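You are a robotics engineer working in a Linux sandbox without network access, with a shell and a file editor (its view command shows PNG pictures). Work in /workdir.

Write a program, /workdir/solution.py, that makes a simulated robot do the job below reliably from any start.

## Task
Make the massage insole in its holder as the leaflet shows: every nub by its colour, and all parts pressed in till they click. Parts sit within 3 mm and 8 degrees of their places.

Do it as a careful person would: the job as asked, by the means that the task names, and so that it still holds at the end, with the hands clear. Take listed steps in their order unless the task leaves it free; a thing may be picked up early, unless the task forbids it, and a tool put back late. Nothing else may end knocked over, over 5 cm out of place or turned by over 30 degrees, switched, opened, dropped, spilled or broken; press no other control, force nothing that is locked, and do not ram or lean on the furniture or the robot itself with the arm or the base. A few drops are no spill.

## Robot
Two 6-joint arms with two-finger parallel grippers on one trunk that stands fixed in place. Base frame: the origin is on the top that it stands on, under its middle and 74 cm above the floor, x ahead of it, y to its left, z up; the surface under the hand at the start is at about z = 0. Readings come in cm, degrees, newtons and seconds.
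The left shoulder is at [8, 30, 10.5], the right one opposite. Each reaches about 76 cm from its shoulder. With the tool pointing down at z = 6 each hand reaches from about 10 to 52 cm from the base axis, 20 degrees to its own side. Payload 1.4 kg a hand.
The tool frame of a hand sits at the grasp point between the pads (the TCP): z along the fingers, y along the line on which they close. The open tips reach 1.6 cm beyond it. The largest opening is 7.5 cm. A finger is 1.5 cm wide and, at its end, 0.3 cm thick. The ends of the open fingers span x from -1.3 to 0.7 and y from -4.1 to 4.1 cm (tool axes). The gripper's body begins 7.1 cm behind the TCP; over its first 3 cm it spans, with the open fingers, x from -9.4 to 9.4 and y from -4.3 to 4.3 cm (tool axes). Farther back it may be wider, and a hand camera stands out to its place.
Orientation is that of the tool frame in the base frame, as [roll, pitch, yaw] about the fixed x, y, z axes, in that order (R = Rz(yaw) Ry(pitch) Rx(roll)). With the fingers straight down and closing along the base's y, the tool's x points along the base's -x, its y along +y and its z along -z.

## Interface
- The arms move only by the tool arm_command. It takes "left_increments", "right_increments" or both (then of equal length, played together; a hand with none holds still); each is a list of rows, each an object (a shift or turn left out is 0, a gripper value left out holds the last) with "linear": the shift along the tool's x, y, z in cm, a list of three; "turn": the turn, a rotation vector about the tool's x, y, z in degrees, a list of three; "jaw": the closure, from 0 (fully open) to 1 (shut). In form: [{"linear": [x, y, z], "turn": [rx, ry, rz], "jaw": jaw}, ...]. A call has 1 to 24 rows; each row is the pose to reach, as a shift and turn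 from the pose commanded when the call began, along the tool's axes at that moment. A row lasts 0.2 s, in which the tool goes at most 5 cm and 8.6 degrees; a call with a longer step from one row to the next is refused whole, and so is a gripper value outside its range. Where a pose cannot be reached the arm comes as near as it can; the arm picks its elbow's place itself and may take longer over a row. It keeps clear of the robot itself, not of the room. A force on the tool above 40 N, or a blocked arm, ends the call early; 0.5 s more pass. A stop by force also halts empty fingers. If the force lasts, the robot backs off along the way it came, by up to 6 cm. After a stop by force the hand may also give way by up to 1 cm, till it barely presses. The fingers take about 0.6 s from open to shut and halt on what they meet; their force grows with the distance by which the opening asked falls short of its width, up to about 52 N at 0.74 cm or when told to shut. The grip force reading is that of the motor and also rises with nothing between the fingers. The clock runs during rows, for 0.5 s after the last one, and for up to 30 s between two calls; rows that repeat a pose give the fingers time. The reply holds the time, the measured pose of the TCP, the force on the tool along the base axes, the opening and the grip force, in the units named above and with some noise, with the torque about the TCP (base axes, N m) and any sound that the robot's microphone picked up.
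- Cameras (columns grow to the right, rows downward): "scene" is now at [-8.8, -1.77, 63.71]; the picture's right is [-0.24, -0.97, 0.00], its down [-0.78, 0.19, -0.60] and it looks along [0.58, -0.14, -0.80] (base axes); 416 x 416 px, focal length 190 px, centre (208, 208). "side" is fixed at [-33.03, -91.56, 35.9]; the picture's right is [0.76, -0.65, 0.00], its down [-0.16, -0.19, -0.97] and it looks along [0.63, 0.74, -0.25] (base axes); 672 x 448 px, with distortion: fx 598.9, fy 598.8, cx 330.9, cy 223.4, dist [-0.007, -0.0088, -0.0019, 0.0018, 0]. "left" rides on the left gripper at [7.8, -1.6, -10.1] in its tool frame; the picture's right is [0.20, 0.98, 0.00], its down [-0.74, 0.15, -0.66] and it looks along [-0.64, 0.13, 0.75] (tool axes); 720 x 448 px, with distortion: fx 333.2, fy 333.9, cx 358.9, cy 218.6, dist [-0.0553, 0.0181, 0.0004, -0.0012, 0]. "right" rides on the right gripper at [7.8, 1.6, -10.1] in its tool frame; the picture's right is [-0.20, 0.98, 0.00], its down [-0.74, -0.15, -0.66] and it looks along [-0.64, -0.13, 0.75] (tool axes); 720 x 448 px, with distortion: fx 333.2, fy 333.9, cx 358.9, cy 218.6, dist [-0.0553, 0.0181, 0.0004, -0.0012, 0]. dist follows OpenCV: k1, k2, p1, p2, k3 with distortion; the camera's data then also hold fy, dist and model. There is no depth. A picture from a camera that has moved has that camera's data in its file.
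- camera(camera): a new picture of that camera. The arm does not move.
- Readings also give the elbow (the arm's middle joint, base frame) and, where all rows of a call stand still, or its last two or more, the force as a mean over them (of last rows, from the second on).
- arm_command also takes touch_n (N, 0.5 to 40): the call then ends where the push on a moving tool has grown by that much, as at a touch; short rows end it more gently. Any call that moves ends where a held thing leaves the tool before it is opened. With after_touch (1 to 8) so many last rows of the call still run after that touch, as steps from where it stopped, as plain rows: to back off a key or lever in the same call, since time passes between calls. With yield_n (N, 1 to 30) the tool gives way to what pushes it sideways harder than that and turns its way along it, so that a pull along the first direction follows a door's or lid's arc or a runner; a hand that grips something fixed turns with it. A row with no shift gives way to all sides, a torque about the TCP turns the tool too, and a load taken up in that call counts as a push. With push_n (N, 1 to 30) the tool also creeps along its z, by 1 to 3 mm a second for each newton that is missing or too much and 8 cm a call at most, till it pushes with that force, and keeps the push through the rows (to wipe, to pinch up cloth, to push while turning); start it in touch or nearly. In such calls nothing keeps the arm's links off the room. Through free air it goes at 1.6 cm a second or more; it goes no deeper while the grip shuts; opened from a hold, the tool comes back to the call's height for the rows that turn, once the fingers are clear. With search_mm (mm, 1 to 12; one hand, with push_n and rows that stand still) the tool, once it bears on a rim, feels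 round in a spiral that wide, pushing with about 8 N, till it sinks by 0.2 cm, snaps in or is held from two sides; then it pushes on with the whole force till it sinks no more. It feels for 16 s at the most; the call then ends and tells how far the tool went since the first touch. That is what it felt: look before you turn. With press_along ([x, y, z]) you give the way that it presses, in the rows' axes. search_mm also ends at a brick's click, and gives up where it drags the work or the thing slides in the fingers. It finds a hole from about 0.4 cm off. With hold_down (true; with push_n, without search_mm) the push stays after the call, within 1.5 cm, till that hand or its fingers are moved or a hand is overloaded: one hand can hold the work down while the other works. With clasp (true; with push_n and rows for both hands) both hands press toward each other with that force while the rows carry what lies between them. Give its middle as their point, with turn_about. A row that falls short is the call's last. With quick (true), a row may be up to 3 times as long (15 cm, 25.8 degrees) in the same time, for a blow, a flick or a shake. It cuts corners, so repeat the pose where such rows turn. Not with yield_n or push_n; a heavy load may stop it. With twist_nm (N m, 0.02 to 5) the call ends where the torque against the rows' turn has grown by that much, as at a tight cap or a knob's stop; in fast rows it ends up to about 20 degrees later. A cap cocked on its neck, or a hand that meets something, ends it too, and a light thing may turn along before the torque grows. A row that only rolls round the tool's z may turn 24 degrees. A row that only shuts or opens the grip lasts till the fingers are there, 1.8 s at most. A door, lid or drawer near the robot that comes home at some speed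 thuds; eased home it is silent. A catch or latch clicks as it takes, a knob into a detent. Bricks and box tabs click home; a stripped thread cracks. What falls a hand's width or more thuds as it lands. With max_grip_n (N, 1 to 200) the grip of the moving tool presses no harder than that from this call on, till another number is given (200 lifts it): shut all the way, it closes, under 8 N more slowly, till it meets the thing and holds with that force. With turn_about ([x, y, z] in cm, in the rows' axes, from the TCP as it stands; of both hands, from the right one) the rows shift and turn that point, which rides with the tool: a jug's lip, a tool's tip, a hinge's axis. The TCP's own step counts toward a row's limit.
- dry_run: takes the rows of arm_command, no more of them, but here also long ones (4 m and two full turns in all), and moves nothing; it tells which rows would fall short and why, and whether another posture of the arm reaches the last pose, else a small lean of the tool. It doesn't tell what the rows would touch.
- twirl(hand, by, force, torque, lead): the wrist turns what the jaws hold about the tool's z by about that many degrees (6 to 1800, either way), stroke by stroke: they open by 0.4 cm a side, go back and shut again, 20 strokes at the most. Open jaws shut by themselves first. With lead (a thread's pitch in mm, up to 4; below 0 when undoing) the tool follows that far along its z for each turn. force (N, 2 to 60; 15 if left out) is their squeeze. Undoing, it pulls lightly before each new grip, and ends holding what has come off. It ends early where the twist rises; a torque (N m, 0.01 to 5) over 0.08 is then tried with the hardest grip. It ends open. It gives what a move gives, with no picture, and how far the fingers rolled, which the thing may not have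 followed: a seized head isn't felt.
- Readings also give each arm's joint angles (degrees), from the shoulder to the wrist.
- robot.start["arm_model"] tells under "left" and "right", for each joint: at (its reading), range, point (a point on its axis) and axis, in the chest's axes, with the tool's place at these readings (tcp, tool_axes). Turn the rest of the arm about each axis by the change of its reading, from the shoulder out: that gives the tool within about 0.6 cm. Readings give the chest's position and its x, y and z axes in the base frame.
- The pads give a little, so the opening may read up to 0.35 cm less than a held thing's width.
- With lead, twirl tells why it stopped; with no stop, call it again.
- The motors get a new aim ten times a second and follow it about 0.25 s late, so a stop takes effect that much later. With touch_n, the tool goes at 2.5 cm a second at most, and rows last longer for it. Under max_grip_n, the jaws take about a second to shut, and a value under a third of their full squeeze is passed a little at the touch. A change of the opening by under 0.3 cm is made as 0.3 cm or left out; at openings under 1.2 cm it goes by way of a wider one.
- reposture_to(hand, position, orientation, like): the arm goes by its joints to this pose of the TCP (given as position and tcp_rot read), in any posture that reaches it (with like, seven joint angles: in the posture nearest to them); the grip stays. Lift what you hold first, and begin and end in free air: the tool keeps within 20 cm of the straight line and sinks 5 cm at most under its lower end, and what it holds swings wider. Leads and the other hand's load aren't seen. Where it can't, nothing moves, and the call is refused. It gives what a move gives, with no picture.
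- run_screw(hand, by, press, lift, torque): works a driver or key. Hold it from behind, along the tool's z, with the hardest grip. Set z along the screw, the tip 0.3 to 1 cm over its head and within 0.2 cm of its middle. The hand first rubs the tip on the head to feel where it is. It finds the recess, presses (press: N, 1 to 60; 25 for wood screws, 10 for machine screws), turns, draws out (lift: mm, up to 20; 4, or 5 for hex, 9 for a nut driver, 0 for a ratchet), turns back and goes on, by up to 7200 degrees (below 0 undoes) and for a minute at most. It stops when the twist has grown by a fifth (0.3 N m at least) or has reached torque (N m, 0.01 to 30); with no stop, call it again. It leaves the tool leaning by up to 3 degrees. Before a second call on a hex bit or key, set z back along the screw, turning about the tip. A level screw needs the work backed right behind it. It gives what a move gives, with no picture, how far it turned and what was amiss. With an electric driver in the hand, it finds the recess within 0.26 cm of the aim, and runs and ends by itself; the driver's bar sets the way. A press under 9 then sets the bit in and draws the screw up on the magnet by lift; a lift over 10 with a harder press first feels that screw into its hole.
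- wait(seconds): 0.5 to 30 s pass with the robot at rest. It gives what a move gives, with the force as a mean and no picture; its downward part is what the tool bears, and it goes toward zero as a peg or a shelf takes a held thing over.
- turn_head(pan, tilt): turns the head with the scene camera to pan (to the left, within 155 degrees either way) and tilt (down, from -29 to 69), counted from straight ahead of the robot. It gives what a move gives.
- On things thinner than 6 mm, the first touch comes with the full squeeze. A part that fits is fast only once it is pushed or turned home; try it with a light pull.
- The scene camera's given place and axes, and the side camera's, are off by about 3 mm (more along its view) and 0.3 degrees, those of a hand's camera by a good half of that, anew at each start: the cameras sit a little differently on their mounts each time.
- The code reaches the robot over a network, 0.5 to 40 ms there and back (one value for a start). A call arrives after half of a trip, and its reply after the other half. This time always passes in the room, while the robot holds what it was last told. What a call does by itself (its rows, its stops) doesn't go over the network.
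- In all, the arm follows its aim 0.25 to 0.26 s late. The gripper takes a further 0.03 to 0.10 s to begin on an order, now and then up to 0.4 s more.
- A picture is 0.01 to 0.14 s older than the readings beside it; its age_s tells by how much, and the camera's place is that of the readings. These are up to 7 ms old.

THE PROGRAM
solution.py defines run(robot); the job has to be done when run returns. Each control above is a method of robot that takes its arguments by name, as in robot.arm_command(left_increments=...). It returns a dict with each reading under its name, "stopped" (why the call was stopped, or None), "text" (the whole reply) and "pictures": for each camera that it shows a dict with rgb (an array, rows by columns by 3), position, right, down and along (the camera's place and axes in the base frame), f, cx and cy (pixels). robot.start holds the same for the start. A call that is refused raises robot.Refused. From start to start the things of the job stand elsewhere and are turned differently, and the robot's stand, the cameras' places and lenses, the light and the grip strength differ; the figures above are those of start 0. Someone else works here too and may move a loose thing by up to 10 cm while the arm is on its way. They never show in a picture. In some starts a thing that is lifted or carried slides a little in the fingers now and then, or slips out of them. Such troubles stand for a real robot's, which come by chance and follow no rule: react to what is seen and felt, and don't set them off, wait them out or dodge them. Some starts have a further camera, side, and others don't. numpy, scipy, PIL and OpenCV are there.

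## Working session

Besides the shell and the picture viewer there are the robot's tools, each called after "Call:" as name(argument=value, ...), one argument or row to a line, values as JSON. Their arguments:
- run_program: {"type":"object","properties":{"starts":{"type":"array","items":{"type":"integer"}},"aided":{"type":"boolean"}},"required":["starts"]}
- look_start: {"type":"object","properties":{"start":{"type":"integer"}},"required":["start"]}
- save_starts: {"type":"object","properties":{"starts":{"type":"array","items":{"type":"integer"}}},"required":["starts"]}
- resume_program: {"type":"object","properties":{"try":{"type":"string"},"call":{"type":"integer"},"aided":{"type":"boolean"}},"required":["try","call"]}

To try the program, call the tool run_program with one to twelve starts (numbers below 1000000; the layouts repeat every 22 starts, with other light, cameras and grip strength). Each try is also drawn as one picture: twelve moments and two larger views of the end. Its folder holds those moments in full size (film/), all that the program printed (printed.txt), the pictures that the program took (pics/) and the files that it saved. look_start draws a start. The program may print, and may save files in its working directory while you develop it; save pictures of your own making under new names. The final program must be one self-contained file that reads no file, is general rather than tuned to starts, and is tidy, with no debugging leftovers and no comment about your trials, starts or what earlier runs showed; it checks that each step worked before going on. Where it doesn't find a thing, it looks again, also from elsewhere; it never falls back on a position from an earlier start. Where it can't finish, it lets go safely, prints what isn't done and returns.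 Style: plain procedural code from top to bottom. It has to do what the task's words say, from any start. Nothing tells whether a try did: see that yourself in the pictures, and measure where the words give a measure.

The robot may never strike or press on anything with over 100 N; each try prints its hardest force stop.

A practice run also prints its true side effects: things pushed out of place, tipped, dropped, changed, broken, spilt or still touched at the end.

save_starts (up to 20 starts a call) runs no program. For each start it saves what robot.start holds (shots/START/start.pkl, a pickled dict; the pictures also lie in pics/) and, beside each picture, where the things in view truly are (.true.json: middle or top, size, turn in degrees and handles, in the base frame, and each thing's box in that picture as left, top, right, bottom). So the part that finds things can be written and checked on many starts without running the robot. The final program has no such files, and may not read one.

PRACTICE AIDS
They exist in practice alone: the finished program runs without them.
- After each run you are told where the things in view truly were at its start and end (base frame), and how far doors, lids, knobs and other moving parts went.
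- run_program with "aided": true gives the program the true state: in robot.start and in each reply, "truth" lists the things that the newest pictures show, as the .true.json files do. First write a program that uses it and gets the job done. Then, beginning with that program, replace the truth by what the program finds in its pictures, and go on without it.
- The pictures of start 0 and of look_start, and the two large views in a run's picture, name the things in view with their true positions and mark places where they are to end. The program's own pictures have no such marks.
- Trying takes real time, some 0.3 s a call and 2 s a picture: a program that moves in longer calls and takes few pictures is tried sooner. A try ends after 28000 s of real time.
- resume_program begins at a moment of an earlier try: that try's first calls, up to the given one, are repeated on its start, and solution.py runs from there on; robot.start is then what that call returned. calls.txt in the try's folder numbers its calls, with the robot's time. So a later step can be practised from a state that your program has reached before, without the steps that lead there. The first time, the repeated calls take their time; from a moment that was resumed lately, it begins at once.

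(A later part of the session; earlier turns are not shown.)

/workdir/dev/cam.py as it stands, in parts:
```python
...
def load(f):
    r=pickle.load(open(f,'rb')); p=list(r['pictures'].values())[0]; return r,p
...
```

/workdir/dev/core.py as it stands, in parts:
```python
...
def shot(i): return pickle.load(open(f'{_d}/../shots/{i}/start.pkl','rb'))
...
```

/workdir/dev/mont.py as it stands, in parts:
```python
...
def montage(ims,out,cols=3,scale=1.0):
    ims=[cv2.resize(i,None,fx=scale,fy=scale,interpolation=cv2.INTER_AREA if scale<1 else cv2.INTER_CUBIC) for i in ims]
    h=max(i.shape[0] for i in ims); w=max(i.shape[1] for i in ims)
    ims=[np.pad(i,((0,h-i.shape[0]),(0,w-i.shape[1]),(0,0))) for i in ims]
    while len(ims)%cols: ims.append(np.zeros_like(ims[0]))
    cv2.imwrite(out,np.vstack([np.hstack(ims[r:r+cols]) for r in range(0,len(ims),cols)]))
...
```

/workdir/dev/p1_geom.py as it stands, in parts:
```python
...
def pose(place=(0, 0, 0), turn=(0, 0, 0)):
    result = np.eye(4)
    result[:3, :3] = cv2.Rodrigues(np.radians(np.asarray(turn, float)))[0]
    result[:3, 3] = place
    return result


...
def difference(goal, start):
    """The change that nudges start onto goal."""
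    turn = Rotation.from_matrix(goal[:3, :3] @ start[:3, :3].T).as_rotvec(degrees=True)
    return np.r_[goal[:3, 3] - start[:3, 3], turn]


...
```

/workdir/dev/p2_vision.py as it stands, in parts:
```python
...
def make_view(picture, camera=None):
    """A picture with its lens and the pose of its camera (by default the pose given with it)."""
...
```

```bash
cd /workdir; cat dev/p2_vision.py dev/core.py dev/t1.py dev/lib0.py dev/mont.py
```

```text
# ---------------------------------------------------------------- pictures

def make_view(picture, camera=None):
    """A picture with its lens and the pose of its camera (by default the pose given with it)."""
    if camera is None:
        camera = pose(picture['position'])
        axes = np.array([picture['right'], picture['down'], picture['along']]).T
        camera[:3, :3] = Rotation.from_matrix(axes).as_matrix()
    rgb = np.asarray(picture['rgb'], np.float32)
    return SimpleNamespace(rgb=rgb, grey=rgb.mean(2), camera=camera, clear=np.ones(rgb.shape[:2], np.uint8),
                           focal=np.array([picture['f'], picture.get('fy', picture['f'])]),
                           centre=np.array([picture['cx'], picture['cy']]),
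                           dist=np.array(picture.get('dist', np.zeros(5)), float))


def project(view, points):
    local = (points - view.camera[:3, 3]) @ view.camera[:3, :3]
    depth = np.maximum(local[..., 2], 0.5 * np.hypot(local[..., 0], local[..., 1]) + 1e-6)
    x, y = local[..., 0] / depth, local[..., 1] / depth
    k1, k2, p1, p2, k3 = view.dist
    r2 = x * x + y * y
    gain = 1 + r2 * (k1 + r2 * (k2 + r2 * k3))
    bent = [x * gain + 2 * p1 * x * y + p2 * (r2 + 2 * x * x), y * gain + p1 * (r2 + 2 * y * y) + 2 * p2 * x * y]
    return np.stack(bent, -1) * view.focal + view.centre


def on_level(view, pixel, z):
    """Where the ray through a pixel meets the level z."""
    normalised = np.reshape((np.asarray(pixel, float) - view.centre) / view.focal, (1, 1, 2))
    ray = view.camera[:3, :3] @ np.r_[cv2.undistortPoints(normalised, np.eye(3), view.dist).ravel(), 1]
    return view.camera[:3, 3] + ray * (z - view.camera[2, 3]) / min(ray[2], -0.01)


def sample(image, pixels):
    return cv2.remap(image, pixels.astype(np.float32), None, cv2.INTER_LINEAR, borderMode=cv2.BORDER_REPLICATE)


def in_sight(view, pixels, margin=3):
    height, width = view.clear.shape
    inside = np.all((pixels >= margin) & (pixels < (width - margin, height - margin)), axis=-1)
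    columns, rows = np.moveaxis(np.clip(pixels, 0, (width - 1, height - 1)).astype(int), -1, 0)
    return inside & (view.clear[rows, columns] > 0)


def from_above(view, image, centre, radius, z, density):
    """The image laid out on the level z round centre (columns along x, rows along y), and where it is valid."""
    steps = np.arange(-int(radius * density), int(radius * density) + 1) / density
    x, y = np.meshgrid(centre[0] + steps, centre[1] + steps)
    pixels = project(view, np.dstack([x, y, np.full_like(x, z)]))
    return sample(image, pixels), in_sight(view, pixels)


# ---------------------------------------------------------------- shapes
# A contour is an array of rows (point, direction along it), with the thing on its left as seen by the camera.

def footbed_outline(count):
    spline = CubicSpline(np.arange(len(OUTLINE) + 1), OUTLINE + OUTLINE[:1], bc_type='periodic')
    steps = np.arange(count) * len(OUTLINE) / count
    along = spline(steps, 1)
    return np.c_[spline(steps), 0 * steps, along / np.linalg.norm(along, axis=1, keepdims=True), 0 * steps]


def hole_rim(centre, radius, count, half_length=0.0):
    angles = (np.arange(count) + 0.5) * 2 * np.pi / count
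    x = centre[0] + radius * np.cos(angles) + half_length * np.sign(np.cos(angles))
    return np.c_[x, centre[1] + radius * np.sin(angles), 0 * x, np.sin(angles), -np.cos(angles), 0 * x]


def footbed_contour(filled=()):
    rims = {HEEL_HOLE: hole_rim(HEEL_HOLE, 0.62, 16), ARCH_SLOT: hole_rim(ARCH_SLOT, 0.42, 20, 1.1)}
    rims.update({hole: hole_rim(hole, 0.31, 10) for hole in NUB_HOLES})
    return np.vstack([footbed_outline(168)] + [rim for hole, rim in rims.items() if hole not in filled])


def turned_surface(profile, stretch=1.0):
    """Points and normals of a body turned from a profile of (radius, height), bottom first, and stretched along x."""
    profile = np.array(profile, float)
    lengths = np.r_[0, np.cumsum(np.linalg.norm(np.diff(profile, axis=0), axis=1))]
    steps = np.linspace(0, lengths[-1], 120)
    radius, height = (gaussian_filter1d(np.interp(steps, lengths, column), 1.0, mode='nearest') for column in profile.T)
    angle = np.linspace(0, 2 * np.pi, 90, endpoint=False)[:, None]
    points = np.stack([stretch * radius * np.cos(angle), radius * np.sin(angle), height + 0 * angle], -1)
    rise, spread = np.gradient(height), np.gradient(radius)
    normals = np.stack([rise * np.cos(angle) / stretch, rise * np.sin(angle), -spread + 0 * angle], -1)
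    normals /= np.linalg.norm(normals, axis=-1, keepdims=True)
    return np.concatenate([points, normals], -1).reshape(-1, 6)


def silhouette(surface, eye, spacing=0.12):
    """The contour of a smooth surface as seen from eye, which is given in the surface's frame."""
    rays = surface[:, :3] - eye
    rays /= np.linalg.norm(rays, axis=1, keepdims=True)
    facing = np.abs(np.sum(rays * surface[:, 3:], axis=1))
    grazed = np.argsort(facing)[:np.count_nonzero(facing < 0.07)]
    grazed = grazed[np.unique(np.round(surface[grazed, :3] / spacing), axis=0, return_index=True)[1]]
    return np.c_[surface[grazed, :3], np.cross(surface[grazed, 3:], rays[grazed])]


# ---------------------------------------------------------------- finding and fitting

def find_edges(view, points, ahead, kind, reach):
    """Across a contour, look for the edge within reach pixels: its offset and contrast at each point."""
    pixels = project(view, points)
    along = project(view, ahead) - pixels
    along /= np.linalg.norm(along, axis=1, keepdims=True) + 1e-9
    across = along[:, ::-1] * (-1, 1)
    steps = np.arange(-reach - 4, reach + 4.1, 0.5)
    lines = pixels[:, None] + across[:, None] * steps[:, None]
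    profiles = sum(sample(view.rgb, lines + k * along[:, None]) for k in (-1, 0, 1)) / 3
    profiles /= profiles.mean(2).max(1)[:, None, None] + 10
    if kind == 'line':
        response = -12 * gaussian_filter1d(profiles.mean(2), 3, order=2, axis=1)
    else:
        slope = 4 * gaussian_filter1d(profiles, 2, order=1, axis=1)
        response = {'bright': -slope.mean(2), 'dark': slope.mean(2), 'any': np.sqrt(np.mean(slope ** 2, 2))}[kind]
    before, here, after = response[:, :-2], response[:, 1:-1], response[:, 2:]
    peaks = (here >= before) & (here > after) & (np.abs(steps[1:-1]) <= reach)
    best = np.arange(len(pixels)), np.argmax(peaks * here * np.exp(-0.5 * (steps[1:-1] / reach) ** 2), axis=1)
    between = 0.25 * (before - after)[best] / np.minimum((before - 2 * here + after)[best], -1e-6)
    return pixels, across, steps[1:-1][best[1]] + between.clip(-0.5, 0.5), (here * peaks)[best]


def fit(view, shape, guess, spread, kind, reaches=(12, 8, 5, 3, 2, 2)):
    """Lay a shape onto the picture's edges, starting from a guessed pose that is good to spread (shifts, turns).

    shape(eye) gives the contour. The result has the pose, its covariance, and the number and share of
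    the contour's visible points that lie on an edge.
    """
    change, stiffness = np.zeros(6), np.diag(1 / np.square(spread))
    result = SimpleNamespace(pose=guess, covariance=np.linalg.inv(stiffness), count=0, share=0.0)
    for reach in reaches:
        frame = nudged(guess, change)
        contour = shape(apply(np.linalg.inv(frame), view.camera[:3, 3]))
        contour = contour[in_sight(view, project(view, apply(frame, contour[:, :3])))]
        if len(contour) < 6:
            return result
        points, ahead = contour[:, :3], contour[:, :3] + 0.05 * contour[:, 3:]
        pixels, across, offsets, contrast = find_edges(view, apply(frame, points), apply(frame, ahead), kind, reach)
        moved = [project(view, apply(nudged(guess, change + 0.01 * unit), points)) for unit in np.eye(6)]
        slopes = np.sum((np.array(moved) - pixels) * across, axis=2).T / 0.01
        trust = np.clip((contrast - 0.02) / 0.08, 0, 1) / (0.25 * reach) ** 2
        step = np.zeros(6)
        for _ in range(6):
            weights = trust / (1 + ((offsets - slopes @ step) / (0.3 * reach + 0.1)) ** 2) ** 2
            information = (slopes.T * weights) @ slopes + stiffness
            step = np.linalg.solve(information, (slopes.T * weights) @ offsets - stiffness @ change)
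        change += step
    matched = (np.abs(offsets - slopes @ step) < 1.0) & (contrast > 0.03)
    return SimpleNamespace(pose=nudged(guess, change), covariance=np.linalg.inv(information),
                           count=int(matched.sum()), share=matched.mean())


def best_placement(maps, marks, centre, radius, z, yaws, density):
    """Slide and turn a set of marks over score maps. marks(yaw) gives rows (x, y, index of the map)."""
    size, span = maps[0].shape[0], 2 * int(radius * density) + 1
    corner, best = (size - span) // 2, (-np.inf, None)
    for yaw in yaws:
        rows = marks(yaw)
        total = np.zeros((span, span), np.float32)
        for x, y, index in rows:
            row, column = corner + int(round(y * density)), corner + int(round(x * density))
            total += maps[int(index)][row:row + span, column:column + span]
        _, score, _, place = cv2.minMaxLoc(total)
        if score / len(rows) > best[0]:
            best = score / len(rows), flat(*(centre[:2] + (np.array(place) - span // 2) / density), z, yaw)
    return best


def find_outline(view, kind, centre, radius, z, yaws):
    """Search for the footbed's outline: a bright shape, or the holder's white line. Gives a score and a pose."""
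    density = 3 if radius > 15 else 5
    image, valid = from_above(view, np.log(view.grey + 10), centre, radius + 14, z, 2 * density)
    image = cv2.GaussianBlur(image, (0, 0), 1.2)
    valid = cv2.erode(valid.astype(np.uint8), np.ones((9, 9)))

    def shifted(angle, distance):
        shift = np.float32([[1, 0, -np.cos(angle) * distance], [0, 1, -np.sin(angle) * distance]])
        return cv2.warpAffine(image, shift, image.shape[::-1], borderMode=cv2.BORDER_REPLICATE)

    maps = []
    for angle in np.arange(16) * np.pi / 8:
        outside, inside = shifted(angle, 4), shifted(angle, -4)
        score = (inside - outside) / 0.4 if kind == 'bright' else (image - np.maximum(inside, outside)) / 0.12
        score = cv2.dilate(np.clip(score, 0, 1) * valid, np.ones((3, 3)))
        maps.append(cv2.GaussianBlur(np.where(valid, score, 0.25).astype(np.float32), (0, 0), 1.0)[::2, ::2].copy())
    outline = footbed_outline(56)

    def marks(yaw):
        outward = np.degrees(np.arctan2(outline[:, 4], outline[:, 3])) - 90 + yaw
        return np.c_[apply(flat(0, 0, 0, yaw), outline[:, :3])[:, :2], np.round(outward / 22.5) % 16]

    return best_placement(maps, marks, np.asarray(centre), radius, z, yaws, density)

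import os,glob,pickle,json,time
_d=os.path.dirname(os.path.abspath(__file__))
for _f in sorted(glob.glob(_d+'/p[0-9]_*.py')): exec(compile(open(_f).read(),_f,'exec'))
np.set_printoptions(linewidth=200,precision=2,suppress=True)
def shot(i): return pickle.load(open(f'{_d}/../shots/{i}/start.pkl','rb'))
def truth(i):
    out=[]
    for f in glob.glob(f'{_d}/../shots/{i}/pics/*.true.json'):
        for t in json.load(open(f))['things']:
            if not any(t['name']==o['name'] and t['centre']==o['centre'] for o in out): out.append(t)
    return out
def tpose(things,name):
    t=[t for t in things if t['name']==name][0]
    if name=='insole holder': return flat(*t['centre'][:2],2.0,t['yaw']+90)@pose((0,-.8,0))
    return flat(*t['centre'][:2],t['foot_top_z'][1],t['yaw']+90)
from core import *
q=np.array([20,30,80,40,100,35.])
for s in (1,-1): print(inverse(s,forward(s,q)))
for i in range(26):
    v=make_view(shot(i)['pictures']['scene']); T=truth(i); t0=time.time(); print(i,end=' ')
    for kind,name,z in (('bright','moulded footbed',2.5),('line','insole holder',2.0)):
        sc,P=find_outline(v,kind,(32,0),45,z,np.arange(-45,46,3))
        r=fit(v,lambda e:footbed_outline(168),P,[1,1,.01,.01,.01,3],kind,(3,2,1.5,1.5))
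        print(kind,round(sc,2),difference(P,tpose(T,name))[[0,1,5]],difference(r.pose,tpose(T,name))[[0,1,5]],r.count,end=' ')
    print(round(time.time()-t0,2))
import pickle, os, sys, time
import numpy as np, cv2
from scipy.spatial.transform import Rotation as Rot

LAST = {}
LOG = []

def note(r):
    LAST.update({k: v for k, v in r.items() if k != 'pictures'})
    return r

def pose(hand):
    return np.array(LAST[hand + '_position']), Rot.from_euler('xyz', LAST[hand + '_tcp_rot'], degrees=True).as_matrix()

def tool(yaw, tilt=0.0, roll=0.0):
    return Rot.from_euler('ZYX', [yaw, -tilt, roll], degrees=True).as_matrix() @ np.diag([-1., 1, -1])

def rows_to(hand, p, R, jaw=None, step=4.0, turn=7.0, least=1):
    p0, R0 = pose(hand)
    d = R0.T @ (np.asarray(p, float) - p0)
    w = Rot.from_matrix(R0.T @ R).as_rotvec(degrees=True)
    n = int(max(least, np.ceil(np.linalg.norm(d) / step), np.ceil(np.linalg.norm(w) / turn)))
    rows = [{'linear': (d * k / n).tolist(), 'turn': (w * k / n).tolist()} for k in range(1, n + 1)]
    if jaw is not None:
        for r in rows: r['jaw'] = jaw
    return rows

def go(robot, hand, p, R, jaw=None, step=4.0, least=1, **kw):
    rows = rows_to(hand, p, R, jaw, step, least=least)
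    r = note(robot.arm_command(**{hand + '_increments': rows[:24]}, **kw))
    if len(rows) > 24 and not r['stopped']:
        return go(robot, hand, p, R, jaw, step, **kw)
    a, B = pose(hand)
    print('go', hand, np.round(p, 2), 'err', np.round(a - p, 2), np.round(Rot.from_matrix(B @ R.T).as_rotvec(degrees=True), 1),
          'F', r[hand + '_contact_force'], r['stopped'], list(r.get('pictures', {})))
    return r

def snap(robot, cam, name):
    r = note(robot.camera(camera=cam))
    pickle.dump(r, open(name + '.pkl', 'wb'))
    return r
import cv2,numpy as np,pickle,sys,glob
def pic(f):
    r=pickle.load(open(f,'rb')); return list(r['pictures'].values())[0]
def montage(ims,out,cols=3,scale=1.0):
    ims=[cv2.resize(i,None,fx=scale,fy=scale,interpolation=cv2.INTER_AREA if scale<1 else cv2.INTER_CUBIC) for i in ims]
    h=max(i.shape[0] for i in ims); w=max(i.shape[1] for i in ims)
    ims=[np.pad(i,((0,h-i.shape[0]),(0,w-i.shape[1]),(0,0))) for i in ims]
    while len(ims)%cols: ims.append(np.zeros_like(ims[0]))
    cv2.imwrite(out,np.vstack([np.hstack(ims[r:r+cols]) for r in range(0,len(ims),cols)]))
if __name__=='__main__':
    out,cols,scale=sys.argv[1],int(sys.argv[2]),float(sys.argv[3])
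    ims=[]
    for f in sys.argv[4:]:
        im=pic(f)['rgb'][:,:,::-1].copy() if f.endswith('pkl') else cv2.imread(f)
        cv2.putText(im,f.split('/')[-1][:-4],(5,im.shape[0]-8),0,0.7,(0,255,255),2)
        ims.append(im)
    montage(ims,out,cols,scale)
```

```bash
cd /workdir; ls runs/004_start0 runs/004_start3 runs/003_start1; cat dev/ex2.py; cat dev/ex3.py; python3 - <<'E'
import json,glob
f=sorted(glob.glob('shots/3/pics/*.true.json'))
print(f)
d=json.load(open(f[-2]))
print(d.keys())
for t in d['things']: print(t)
E
```

```text
runs/003_start1:
calls.txt
film
film.png
foot1.pkl
foot2.pkl
foot3.pkl
hold1.pkl
hold2.pkl
leaf1.pkl
leaf2.pkl
leaf3.pkl
leaf4.pkl
nubs1.pkl
nubs2.pkl
nubs3.pkl
parts1.pkl
parts2.pkl
pics
printed.txt
solution.py

runs/004_start0:
calls.txt
film
film.png
finger1.pkl
finger2.pkl
foot_left_00.pkl
foot_left_01.pkl
foot_left_02.pkl
foot_left_03.pkl
foot_left_04.pkl
foot_left_05.pkl
foot_left_06.pkl
foot_left_07.pkl
foot_left_08.pkl
hold_right_20.pkl
hold_right_21.pkl
hold_right_22.pkl
hold_right_23.pkl
hold_right_24.pkl
nub_right_09.pkl
nub_right_10.pkl
nub_right_11.pkl
nub_right_12.pkl
nub_right_13.pkl
nub_right_14.pkl
nub_right_15.pkl
nub_right_16.pkl
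nub_right_17.pkl
nub_right_18.pkl
nub_right_19.pkl
pics
printed.txt
solution.py

runs/004_start3:
calls.txt
film
film.png
finger1.pkl
finger2.pkl
foot_left_00.pkl
foot_left_01.pkl
foot_left_02.pkl
foot_left_03.pkl
foot_left_04.pkl
foot_left_05.pkl
foot_left_06.pkl
foot_left_07.pkl
foot_left_08.pkl
hold_left_09.pkl
hold_left_10.pkl
hold_left_11.pkl
hold_left_12.pkl
hold_left_13.pkl
hold_right_25.pkl
hold_right_26.pkl
hold_right_27.pkl
hold_right_28.pkl
hold_right_29.pkl
nub_right_14.pkl
nub_right_15.pkl
nub_right_16.pkl
nub_right_17.pkl
nub_right_18.pkl
nub_right_19.pkl
nub_right_20.pkl
nub_right_21.pkl
nub_right_22.pkl
nub_right_23.pkl
nub_right_24.pkl
pics
printed.txt
solution.py

def run(robot):
    note(robot.start)
    T = {t['name']: t for t in robot.start['truth']}
    fb = np.array(T['moulded footbed']['centre']); ho = np.array(T['insole holder']['centre'])
    nub = np.mean([t['centre'] for t in robot.start['truth'] if 'nub' in t['name']], 0)
    n = [0]
    def view(hand, target, yaw, tilt, h, tag, lead=0.35, roll=0):
        R = tool(yaw, tilt, roll)
        cam = np.array([7.8, -1.6 if hand == 'left' else 1.6, -10.1])
        ray = R @ np.array([-0.64 + 0.74 * lead, 0.1 if hand == 'left' else -0.1, 0.75 + 0.66 * lead])
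        p = np.array(target) + ray * (h / ray[2]) - R @ cam
        p[2] = max(p[2], 6.5)
        go(robot, hand, p, R, jaw=0.85)
        snap(robot, hand, '%s_%s_%02d' % (tag, hand, n[0])); n[0] += 1
    A = ho[1] > 0
    go(robot, 'left', pose('left')[0] + [0, 0, 6], tool(0, 5))
    go(robot, 'right', pose('right')[0] + [0, 0, 6], tool(-50 * (not A), 5))
    for yaw, tilt, h in [(0, 0, 26), (0, 0, 20), (0, 15, 18), (40, 5, 22), (-40, 5, 22), (-80, 0, 22), (-80, 0, 17), (-80, 15, 15), (-30, 25, 12)]:
        view('left', fb, yaw, tilt, h, 'foot')
    if A:
        for yaw, tilt, h in [(0, 5, 25), (-30, 5, 22), (-80, 0, 22), (-80, 10, 17), (-40, 20, 13)]:
            view('left', ho, yaw, tilt, h, 'hold')
    go(robot, 'left', [30, 32, 20], tool(0, 5))
    for yaw, tilt, h in [(0, 0, 26), (0, 0, 20), (0, 15, 18), (40, 5, 22), (-40, 5, 22), (70, 0, 22), (60, 0, 17), (50, 25, 13), (0, 25, 12), (0, 30, 10), (-30, 20, 14)]:
        view('right', nub, yaw - (0 if A else 20), tilt, h, 'nub')
    go(robot, 'right', [32, -22, 18], tool(20, 5))
    for yaw, tilt, h in [(20, 15, 22), (50, 15, 20), (80, 10, 20), (60, 30, 12), (40, 30, 12)]:
        view('right', ho, yaw - (0 if A else 30), tilt, h, 'hold')
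    go(robot, 'right', [32, -22, 18], tool(20, 5))
    go(robot, 'right', [28, -5, 12], tool(0, 0), jaw=0.85)
    go(robot, 'left', [28, 12, 13], tool(-90, 35), jaw=0)
    snap(robot, 'left', 'finger1')
    go(robot, 'right', [28, -5, 12], tool(90, 0), jaw=0)
    snap(robot, 'left', 'finger2')
    go(robot, 'left', [30, 32, 20], tool(0, 5))

def run(robot):
    note(robot.start)
    rng = np.random.default_rng(0)
    log = []
    for hand, p, R in (('right', np.array([30., -20, 9]), tool(20, 20)), ('right', np.array([38., 6, 8]), tool(50, 30)), ('left', np.array([30., 30, 9]), tool(-10, 10))):
        r = note(robot.reposture_to(hand=hand, position=p.tolist(), orientation=Rot.from_matrix(R).as_euler('xyz', degrees=True).tolist(), like=LAST[hand + '_joint angles']))
        log.append((hand, 'rep', p, R, dict(LAST)))
        p0, R0 = p, R
        for k in range(50):
            if k % 10 == 9:
                note(robot.wait(seconds=1.5)); log.append((hand, 'wait', p, R, dict(LAST))); continue
            if k < 25:
                pn = p0 + rng.normal(0, .8, 3); Rn = Rot.from_rotvec(rng.normal(0, 1.5, 3), degrees=True).as_matrix() @ R0
            else:
                if k % 12 == 1: dv, dw = rng.normal(0, .12, 3), rng.normal(0, .2, 3)
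                pn = p + dv; Rn = Rot.from_rotvec(dw, degrees=True).as_matrix() @ R
            d = R.T @ (pn - p); w = Rot.from_matrix(R.T @ Rn).as_rotvec(degrees=True)
            rows = [{'linear': (d * s).tolist(), 'turn': (w * s).tolist()} for s in (.5, 1)]
            note(robot.arm_command(**{hand + '_increments': rows}))
            p, R = pn, Rn
            log.append((hand, 'move', p, R, dict(LAST)))
    pickle.dump((log, robot.start['arm_model']), open('steps.pkl', 'wb'))
['shots/3/pics/000_left.true.json', 'shots/3/pics/000_right.true.json', 'shots/3/pics/000_scene.true.json', 'shots/3/pics/000_side.true.json']
dict_keys(['time_s', 'things'])
{'name': 'insole holder', 'centre': [30.6, 5.7, 1.5], 'size': [13.0, 28.4, 2.9], 'yaw': -91.0, 'tilt': 0, 'foot_top_z': [0.0, 2.9], 'box': [184, 187, 226, 254]}
{'name': 'moulded footbed', 'centre': [31.9, 25.9, 2.1], 'size': [9.2, 25.3, 0.8], 'yaw': -92.0, 'tilt': 0, 'foot_top_z': [1.7, 2.5], 'box': [139, 184, 173, 236]}
{'name': 'heel cushion', 'centre': [25.3, 38.9, 1.9], 'size': [4.0, 4.0, 1.6], 'yaw': -92.0, 'tilt': 0, 'foot_top_z': [1.1, 2.8], 'box': [119, 214, 126, 223]}
{'name': 'arch support', 'centre': [37.3, 38.5, 2.1], 'size': [2.6, 4.7, 1.9], 'yaw': -92.0, 'tilt': 0, 'foot_top_z': [1.1, 3.0], 'box': [128, 190, 135, 200]}
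{'name': 'black massage nub', 'centre': [27.7, -13.5, 2.1], 'size': [1.2, 1.2, 1.9], 'yaw': -91.0, 'tilt': 0, 'foot_top_z': [1.1, 3.0]}
{'name': 'yellow massage nub', 'centre': [39.7, -13.7, 2.1], 'size': [1.2, 1.2, 1.9], 'yaw': -91.0, 'tilt': 0, 'foot_top_z': [1.1, 3.0]}
{'name': 'blue massage nub', 'centre': [21.7, -13.4, 2.1], 'size': [1.2, 1.2, 1.9], 'yaw': -91.0, 'tilt': 0, 'foot_top_z': [1.1, 3.0]}
{'name': 'black massage nub', 'centre': [33.5, -19.6, 2.1], 'size': [1.2, 1.2, 1.9], 'yaw': -91.0, 'tilt': 0, 'foot_top_z': [1.1, 3.0]}
{'name': 'yellow massage nub', 'centre': [27.5, -19.5, 2.1], 'size': [1.2, 1.2, 1.9], 'yaw': -91.0, 'tilt': 0, 'foot_top_z': [1.1, 3.0]}
{'name': 'yellow massage nub', 'centre': [21.5, -19.4, 2.1], 'size': [1.2, 1.2, 1.9], 'yaw': -91.0, 'tilt': 0, 'foot_top_z': [1.1, 3.0]}
{'name': 'blue massage nub', 'centre': [33.4, -25.6, 2.1], 'size': [1.2, 1.2, 1.9], 'yaw': -91.0, 'tilt': 0, 'foot_top_z': [1.1, 3.0]}
{'name': 'blue massage nub', 'centre': [27.4, -25.5, 2.1], 'size': [1.2, 1.2, 1.9], 'yaw': -91.0, 'tilt': 0, 'foot_top_z': [1.1, 3.0]}
{'name': 'black massage nub', 'centre': [21.4, -25.4, 2.1], 'size': [1.2, 1.2, 1.9], 'yaw': -91.0, 'tilt': 0, 'foot_top_z': [1.1, 3.0]}
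{'name': 'black massage nub', 'centre': [33.7, -13.6, 2.1], 'size': [1.2, 1.2, 1.9], 'yaw': -91.0, 'tilt': 0, 'foot_top_z': [1.1, 3.0]}
{'name': 'footbed board', 'centre': [32.1, 31.7, 0.9], 'size': [25.0, 29.0, 1.8], 'yaw': -92.0, 'tilt': 0, 'foot_top_z': [0.0, 1.8], 'box': [117, 180, 182, 246]}
{'name': 'nub board', 'centre': [30.5, -21.1, 0.9], 'size': [25.0, 29.0, 1.8], 'yaw': -91.0, 'tilt': 0, 'foot_top_z': [0.0, 1.8], 'box': [242, 192, 317, 265]}
```

View /workdir/start0/pics/000_scene.png

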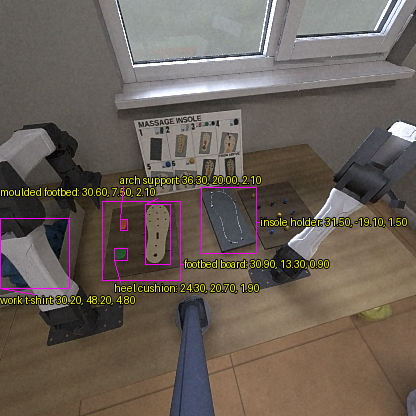

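```bash
cd /workdir; python3 dev/mont.py tmp/a.png 2 1.0 runs/004_start3/foot_left_00.pkl runs/004_start3/foot_left_06.pkl runs/004_start3/nub_right_15.pkl runs/004_start3/nub_right_23.pkl runs/004_start3/hold_left_09.pkl runs/003_start1/parts1.pkl
```

```text
(no output)
```

View /workdir/tmp/a.png

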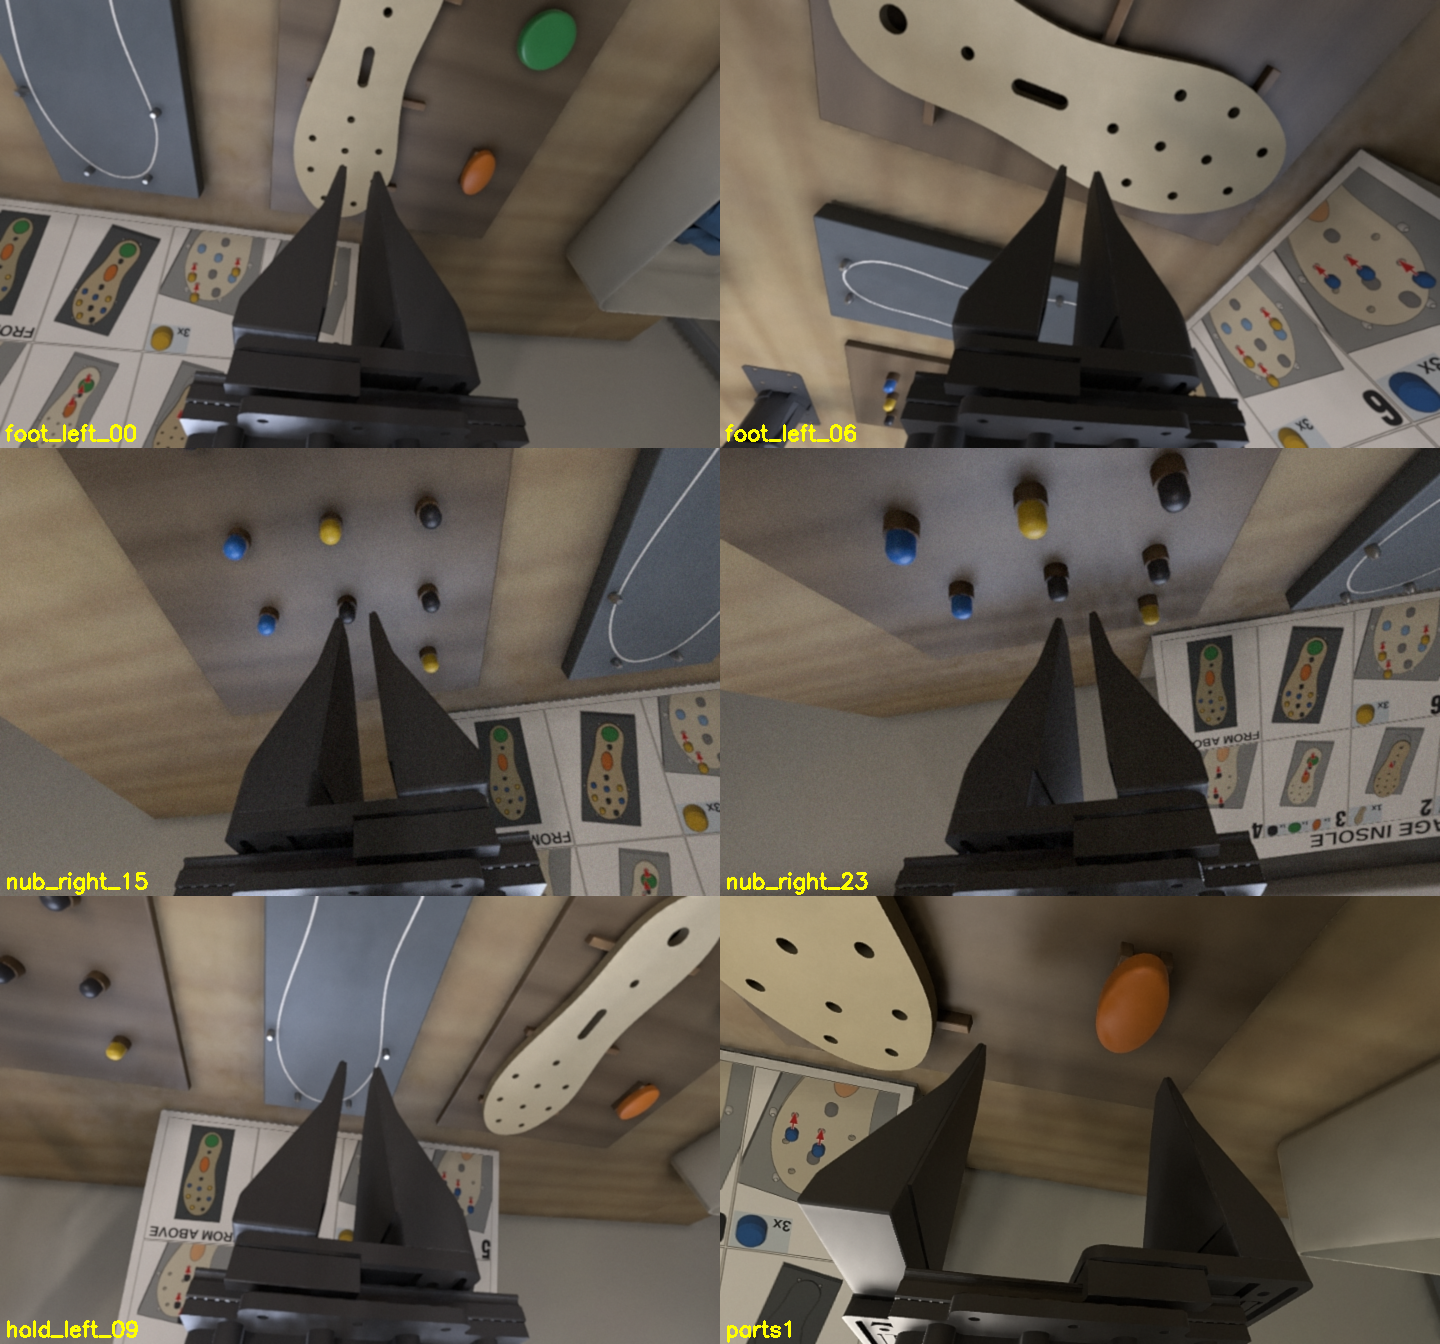

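```bash
cd /workdir; cat > dev/f1.py <<'E'
from core import *
def toolpose(r,h):
    T=pose(r[h+'_position']); T[:3,:3]=Rotation.from_euler('xyz',r[h+'_tcp_rot'],degrees=True).as_matrix(); return T
if __name__=='__main__':
  s=shot(0); print({k:v for k,v in s['pictures']['left'].items() if k!='rgb'}); print({k:v for k,v in s.items() if k.startswith('left')})
  for h in ('left','right'):
    M=[np.linalg.inv(toolpose(shot(i),h))@make_view(shot(i)['pictures'][h]).camera for i in range(26)]
    print(h,np.mean([m[:3,3] for m in M],0),np.std([m[:3,3] for m in M],0), Rotation.from_matrix([m[:3,:3] for m in M]).mean().as_rotvec(degrees=True),np.std([difference(m,M[0])[3:] for m in M],0))
    print([ (round(shot(i)['pictures'][h]['f']),round(shot(i)['pictures'][h]['cx']),round(shot(i)['pictures'][h]['cy'])) for i in range(8)])
  for f in sorted(glob.glob('runs/004_start3/*.pkl'))[::4]:
    r=pickle.load(open(f,'rb')); print(f,[k for k in r], r['text'][:100]); break
E
python3 dev/f1.py; python3 - <<'E'
import sys; sys.path.insert(0,'/workdir/dev')
from core import *
from mont import montage
ims=[shot(i)['pictures'][h]['rgb'][:,:,::-1].copy() for i in (0,1,2) for h in ('left','right')]
montage(ims,'/workdir/tmp/a.png',2,1)
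E
```

```text
{'position': array([32.15, 27.93, 21.61]), 'right': array([-0.21,  0.98, -0.01]), 'down': array([0.75, 0.16, 0.65]), 'along': array([ 0.63,  0.13, -0.76]), 'f': 333.2, 'cx': 358.9, 'cy': 218.6, 'fy': 333.9, 'dist': array([-0.06,  0.02,  0.  , -0.  ,  0.  ]), 'model': 'radial', 'age_s': 0.045}
{'left_position': [39.75, 29.51, 11.34], 'left_tcp_rot': [-179.5, -0.7, -179.9], 'left_contact_force': [0.0, -0.8, -0.2], 'left_moment': [-0.03, -0.03, 0.0], 'left_finger_gap': 7.5, 'left_finger_force': 0.0, 'left_joint angles': [0.5, 25.2, 0.0, 76.4, 79.1, 89.5, 0.6], 'left_elbow': [19.31, 29.89, 34.39]}
left [  7.77  -1.62 -10.15] [0.04 0.04 0.02] [-34.38 -27.97  74.7 ] [0.06 0.07 0.06]
[(333, 359, 219), (333, 359, 219), (333, 359, 219), (333, 359, 219), (333, 359, 219), (333, 359, 219), (333, 359, 219), (333, 359, 219)]
right [  7.77   1.62 -10.  ] [0.05 0.03 0.02] [-29.51 -36.24  96.83] [0.05 0.06 0.07]
[(333, 359, 219), (333, 359, 219), (333, 359, 219), (333, 359, 219), (333, 359, 219), (333, 359, 219), (333, 359, 219), (333, 359, 219)]
runs/004_start3/finger1.pkl ['stopped', 'text', 'taken', 'truth', 'pictures'] taken
```

View /workdir/tmp/a.png

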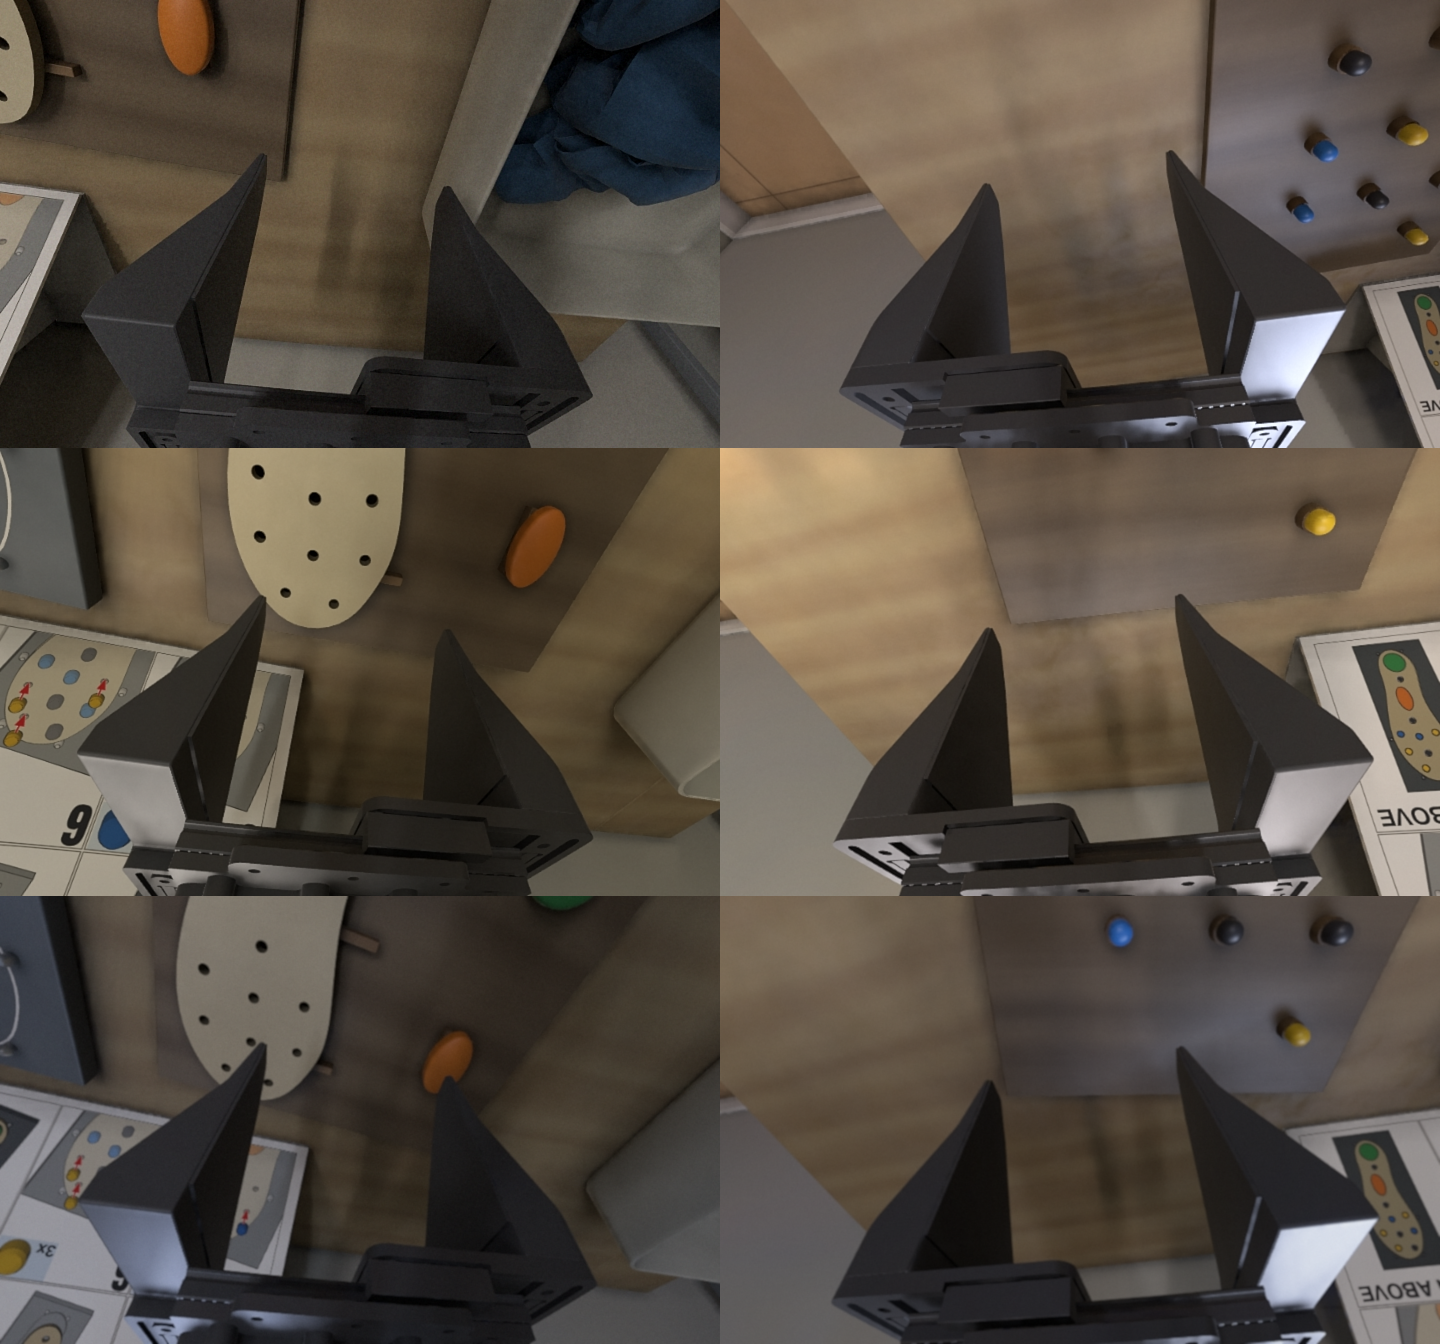

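```bash
cd /workdir; cat > dev/f2.py <<'E'
from core import *
from f1 import toolpose
from mont import montage
out=[]
for h in ('left','right'):
    acc=[]
    for i in range(26):
        g=shot(i)['pictures'][h]['rgb'].astype(np.float32).mean(2)
        acc.append(np.log(g+10))
    m=np.median(acc,0); np.save(f'tmp/med_{h}.npy',m)
    im=cv2.normalize(m,None,0,255,cv2.NORM_MINMAX).astype(np.uint8)
    if h=='right': im=cv2.warpAffine(im,np.float32([[-1,0,2*358.9],[0,1,0]]),(720,448))
    out.append(im)
c=np.dstack([out[0],out[1],out[1]])[130:448,60:620]
cv2.imwrite('tmp/a.png',cv2.resize(c,None,fx=2.5,fy=2.5,interpolation=cv2.INTER_CUBIC))
E
python3 dev/f2.py
```

```text
(no output)
```

View /workdir/tmp/a.png

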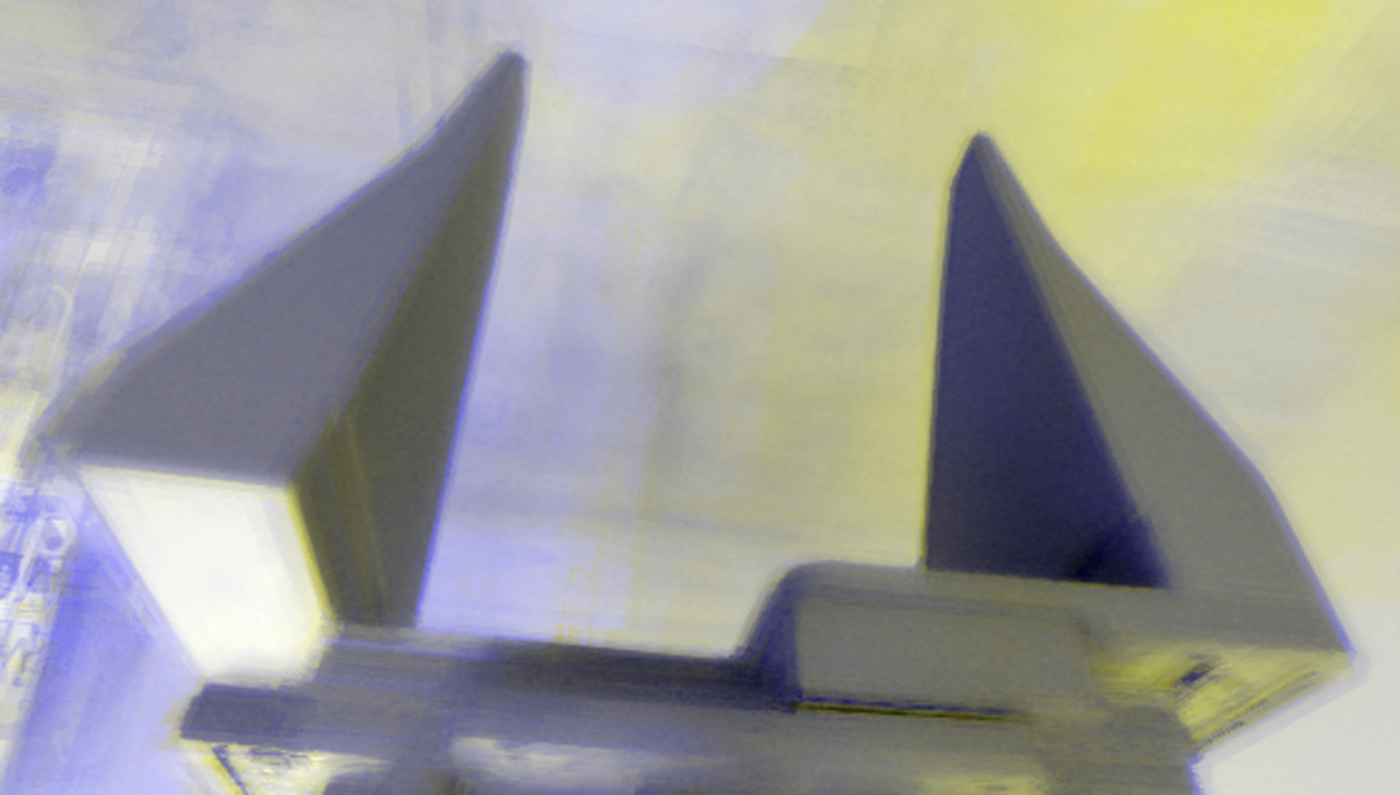

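```bash
cd /workdir; cat > dev/f3.py <<'E'
from core import *
from f1 import toolpose
def mount(side):
    M=pose((7.77,-1.62*side,-10.1)); a=np.array([[0.203*side,-0.7383,-0.6432],[0.9792,0.1531*side,0.1333*side],[0,-0.6569,0.754]])
    M[:3,:3]=Rotation.from_matrix(a).as_matrix(); return M
v=make_view(shot(0)['pictures']['left'],mount(1))
def ray(px):
    n=cv2.undistortPoints(np.reshape((np.array(px,float)-v.centre)/v.focal,(1,1,2)),np.eye(3),v.dist).ravel()
    return v.camera[:3,:3]@np.r_[n,1]
def onplane(px,n,d):
    r=ray(px); o=v.camera[:3,3]; return o+r*(d-o@n)/(r@n)
def P(X,Y): return ((X+.5)/2.5-.5+60,(Y+.5)/2.5-.5+130)
if __name__=='__main__':
  Y=np.array([0,1.,0])
  print('near pad far edge',[onplane(P(*p),Y,-3.75) for p in [(527,62),(526,100),(480,330),(418,625)]])
  print('near pad near edge',[onplane(P(*p),Y,-3.75) for p in [(520,60),(440,220),(345,400),(385,620)]])
  print('far pad far edge',[onplane(P(*p),Y,3.75) for p in [(972,137),(952,180),(940,360),(925,565)]])
  print('far pad near edge',[onplane(P(*p),Y,3.75) for p in [(980,135),(1065,340),(1140,515),(1165,585)]])
  # triangulate mirrored corners
  for a,b in [((508,50),(990,133)),((430,140),(1058,247)),((130,350),(1268,483)),((45,440),(1355,657))]:
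    r1=ray(P(*a)); o1=v.camera[:3,3]; r2=ray(P(*b))*[1,-1,1]; o2=o1*[1,-1,1]
    t=np.linalg.lstsq(np.c_[r1,-r2],o2-o1,rcond=None)[0]; print(o1+t[0]*r1,o2+t[1]*r2)
E
python3 dev/f3.py
```

```text
near pad far edge [array([ 0.26, -3.75,  1.83]), array([-0.52, -3.75,  1.88]), array([-2.71, -3.75, -1.39]), array([-4.68, -3.75, -5.16])]
near pad near edge [array([ 0.65, -3.75,  1.22]), array([ 1.17, -3.75, -3.14]), array([ 1.64, -3.75, -5.94]), array([-2.48, -3.75, -6.02])]
far pad far edge [array([0.57, 3.75, 1.44]), array([-0.38,  3.75,  1.44]), array([-2.24,  3.75, -1.12]), array([-4.17,  3.75, -3.76])]
far pad near edge [array([0.79, 3.75, 1.19]), array([ 1.  ,  3.75, -3.43]), array([ 1.16,  3.75, -5.86]), array([ 1.15,  3.75, -6.57])]
[ 0.77 -3.94  1.26] [ 0.81 -3.94  1.28]
[ 0.84 -4.38 -1.33] [ 0.78 -4.38 -1.38]
[ 0.27 -6.44 -4.75] [ 0.31 -6.44 -4.69]
[ 1.4  -5.86 -6.49] [ 0.97 -5.7  -7.04]
```

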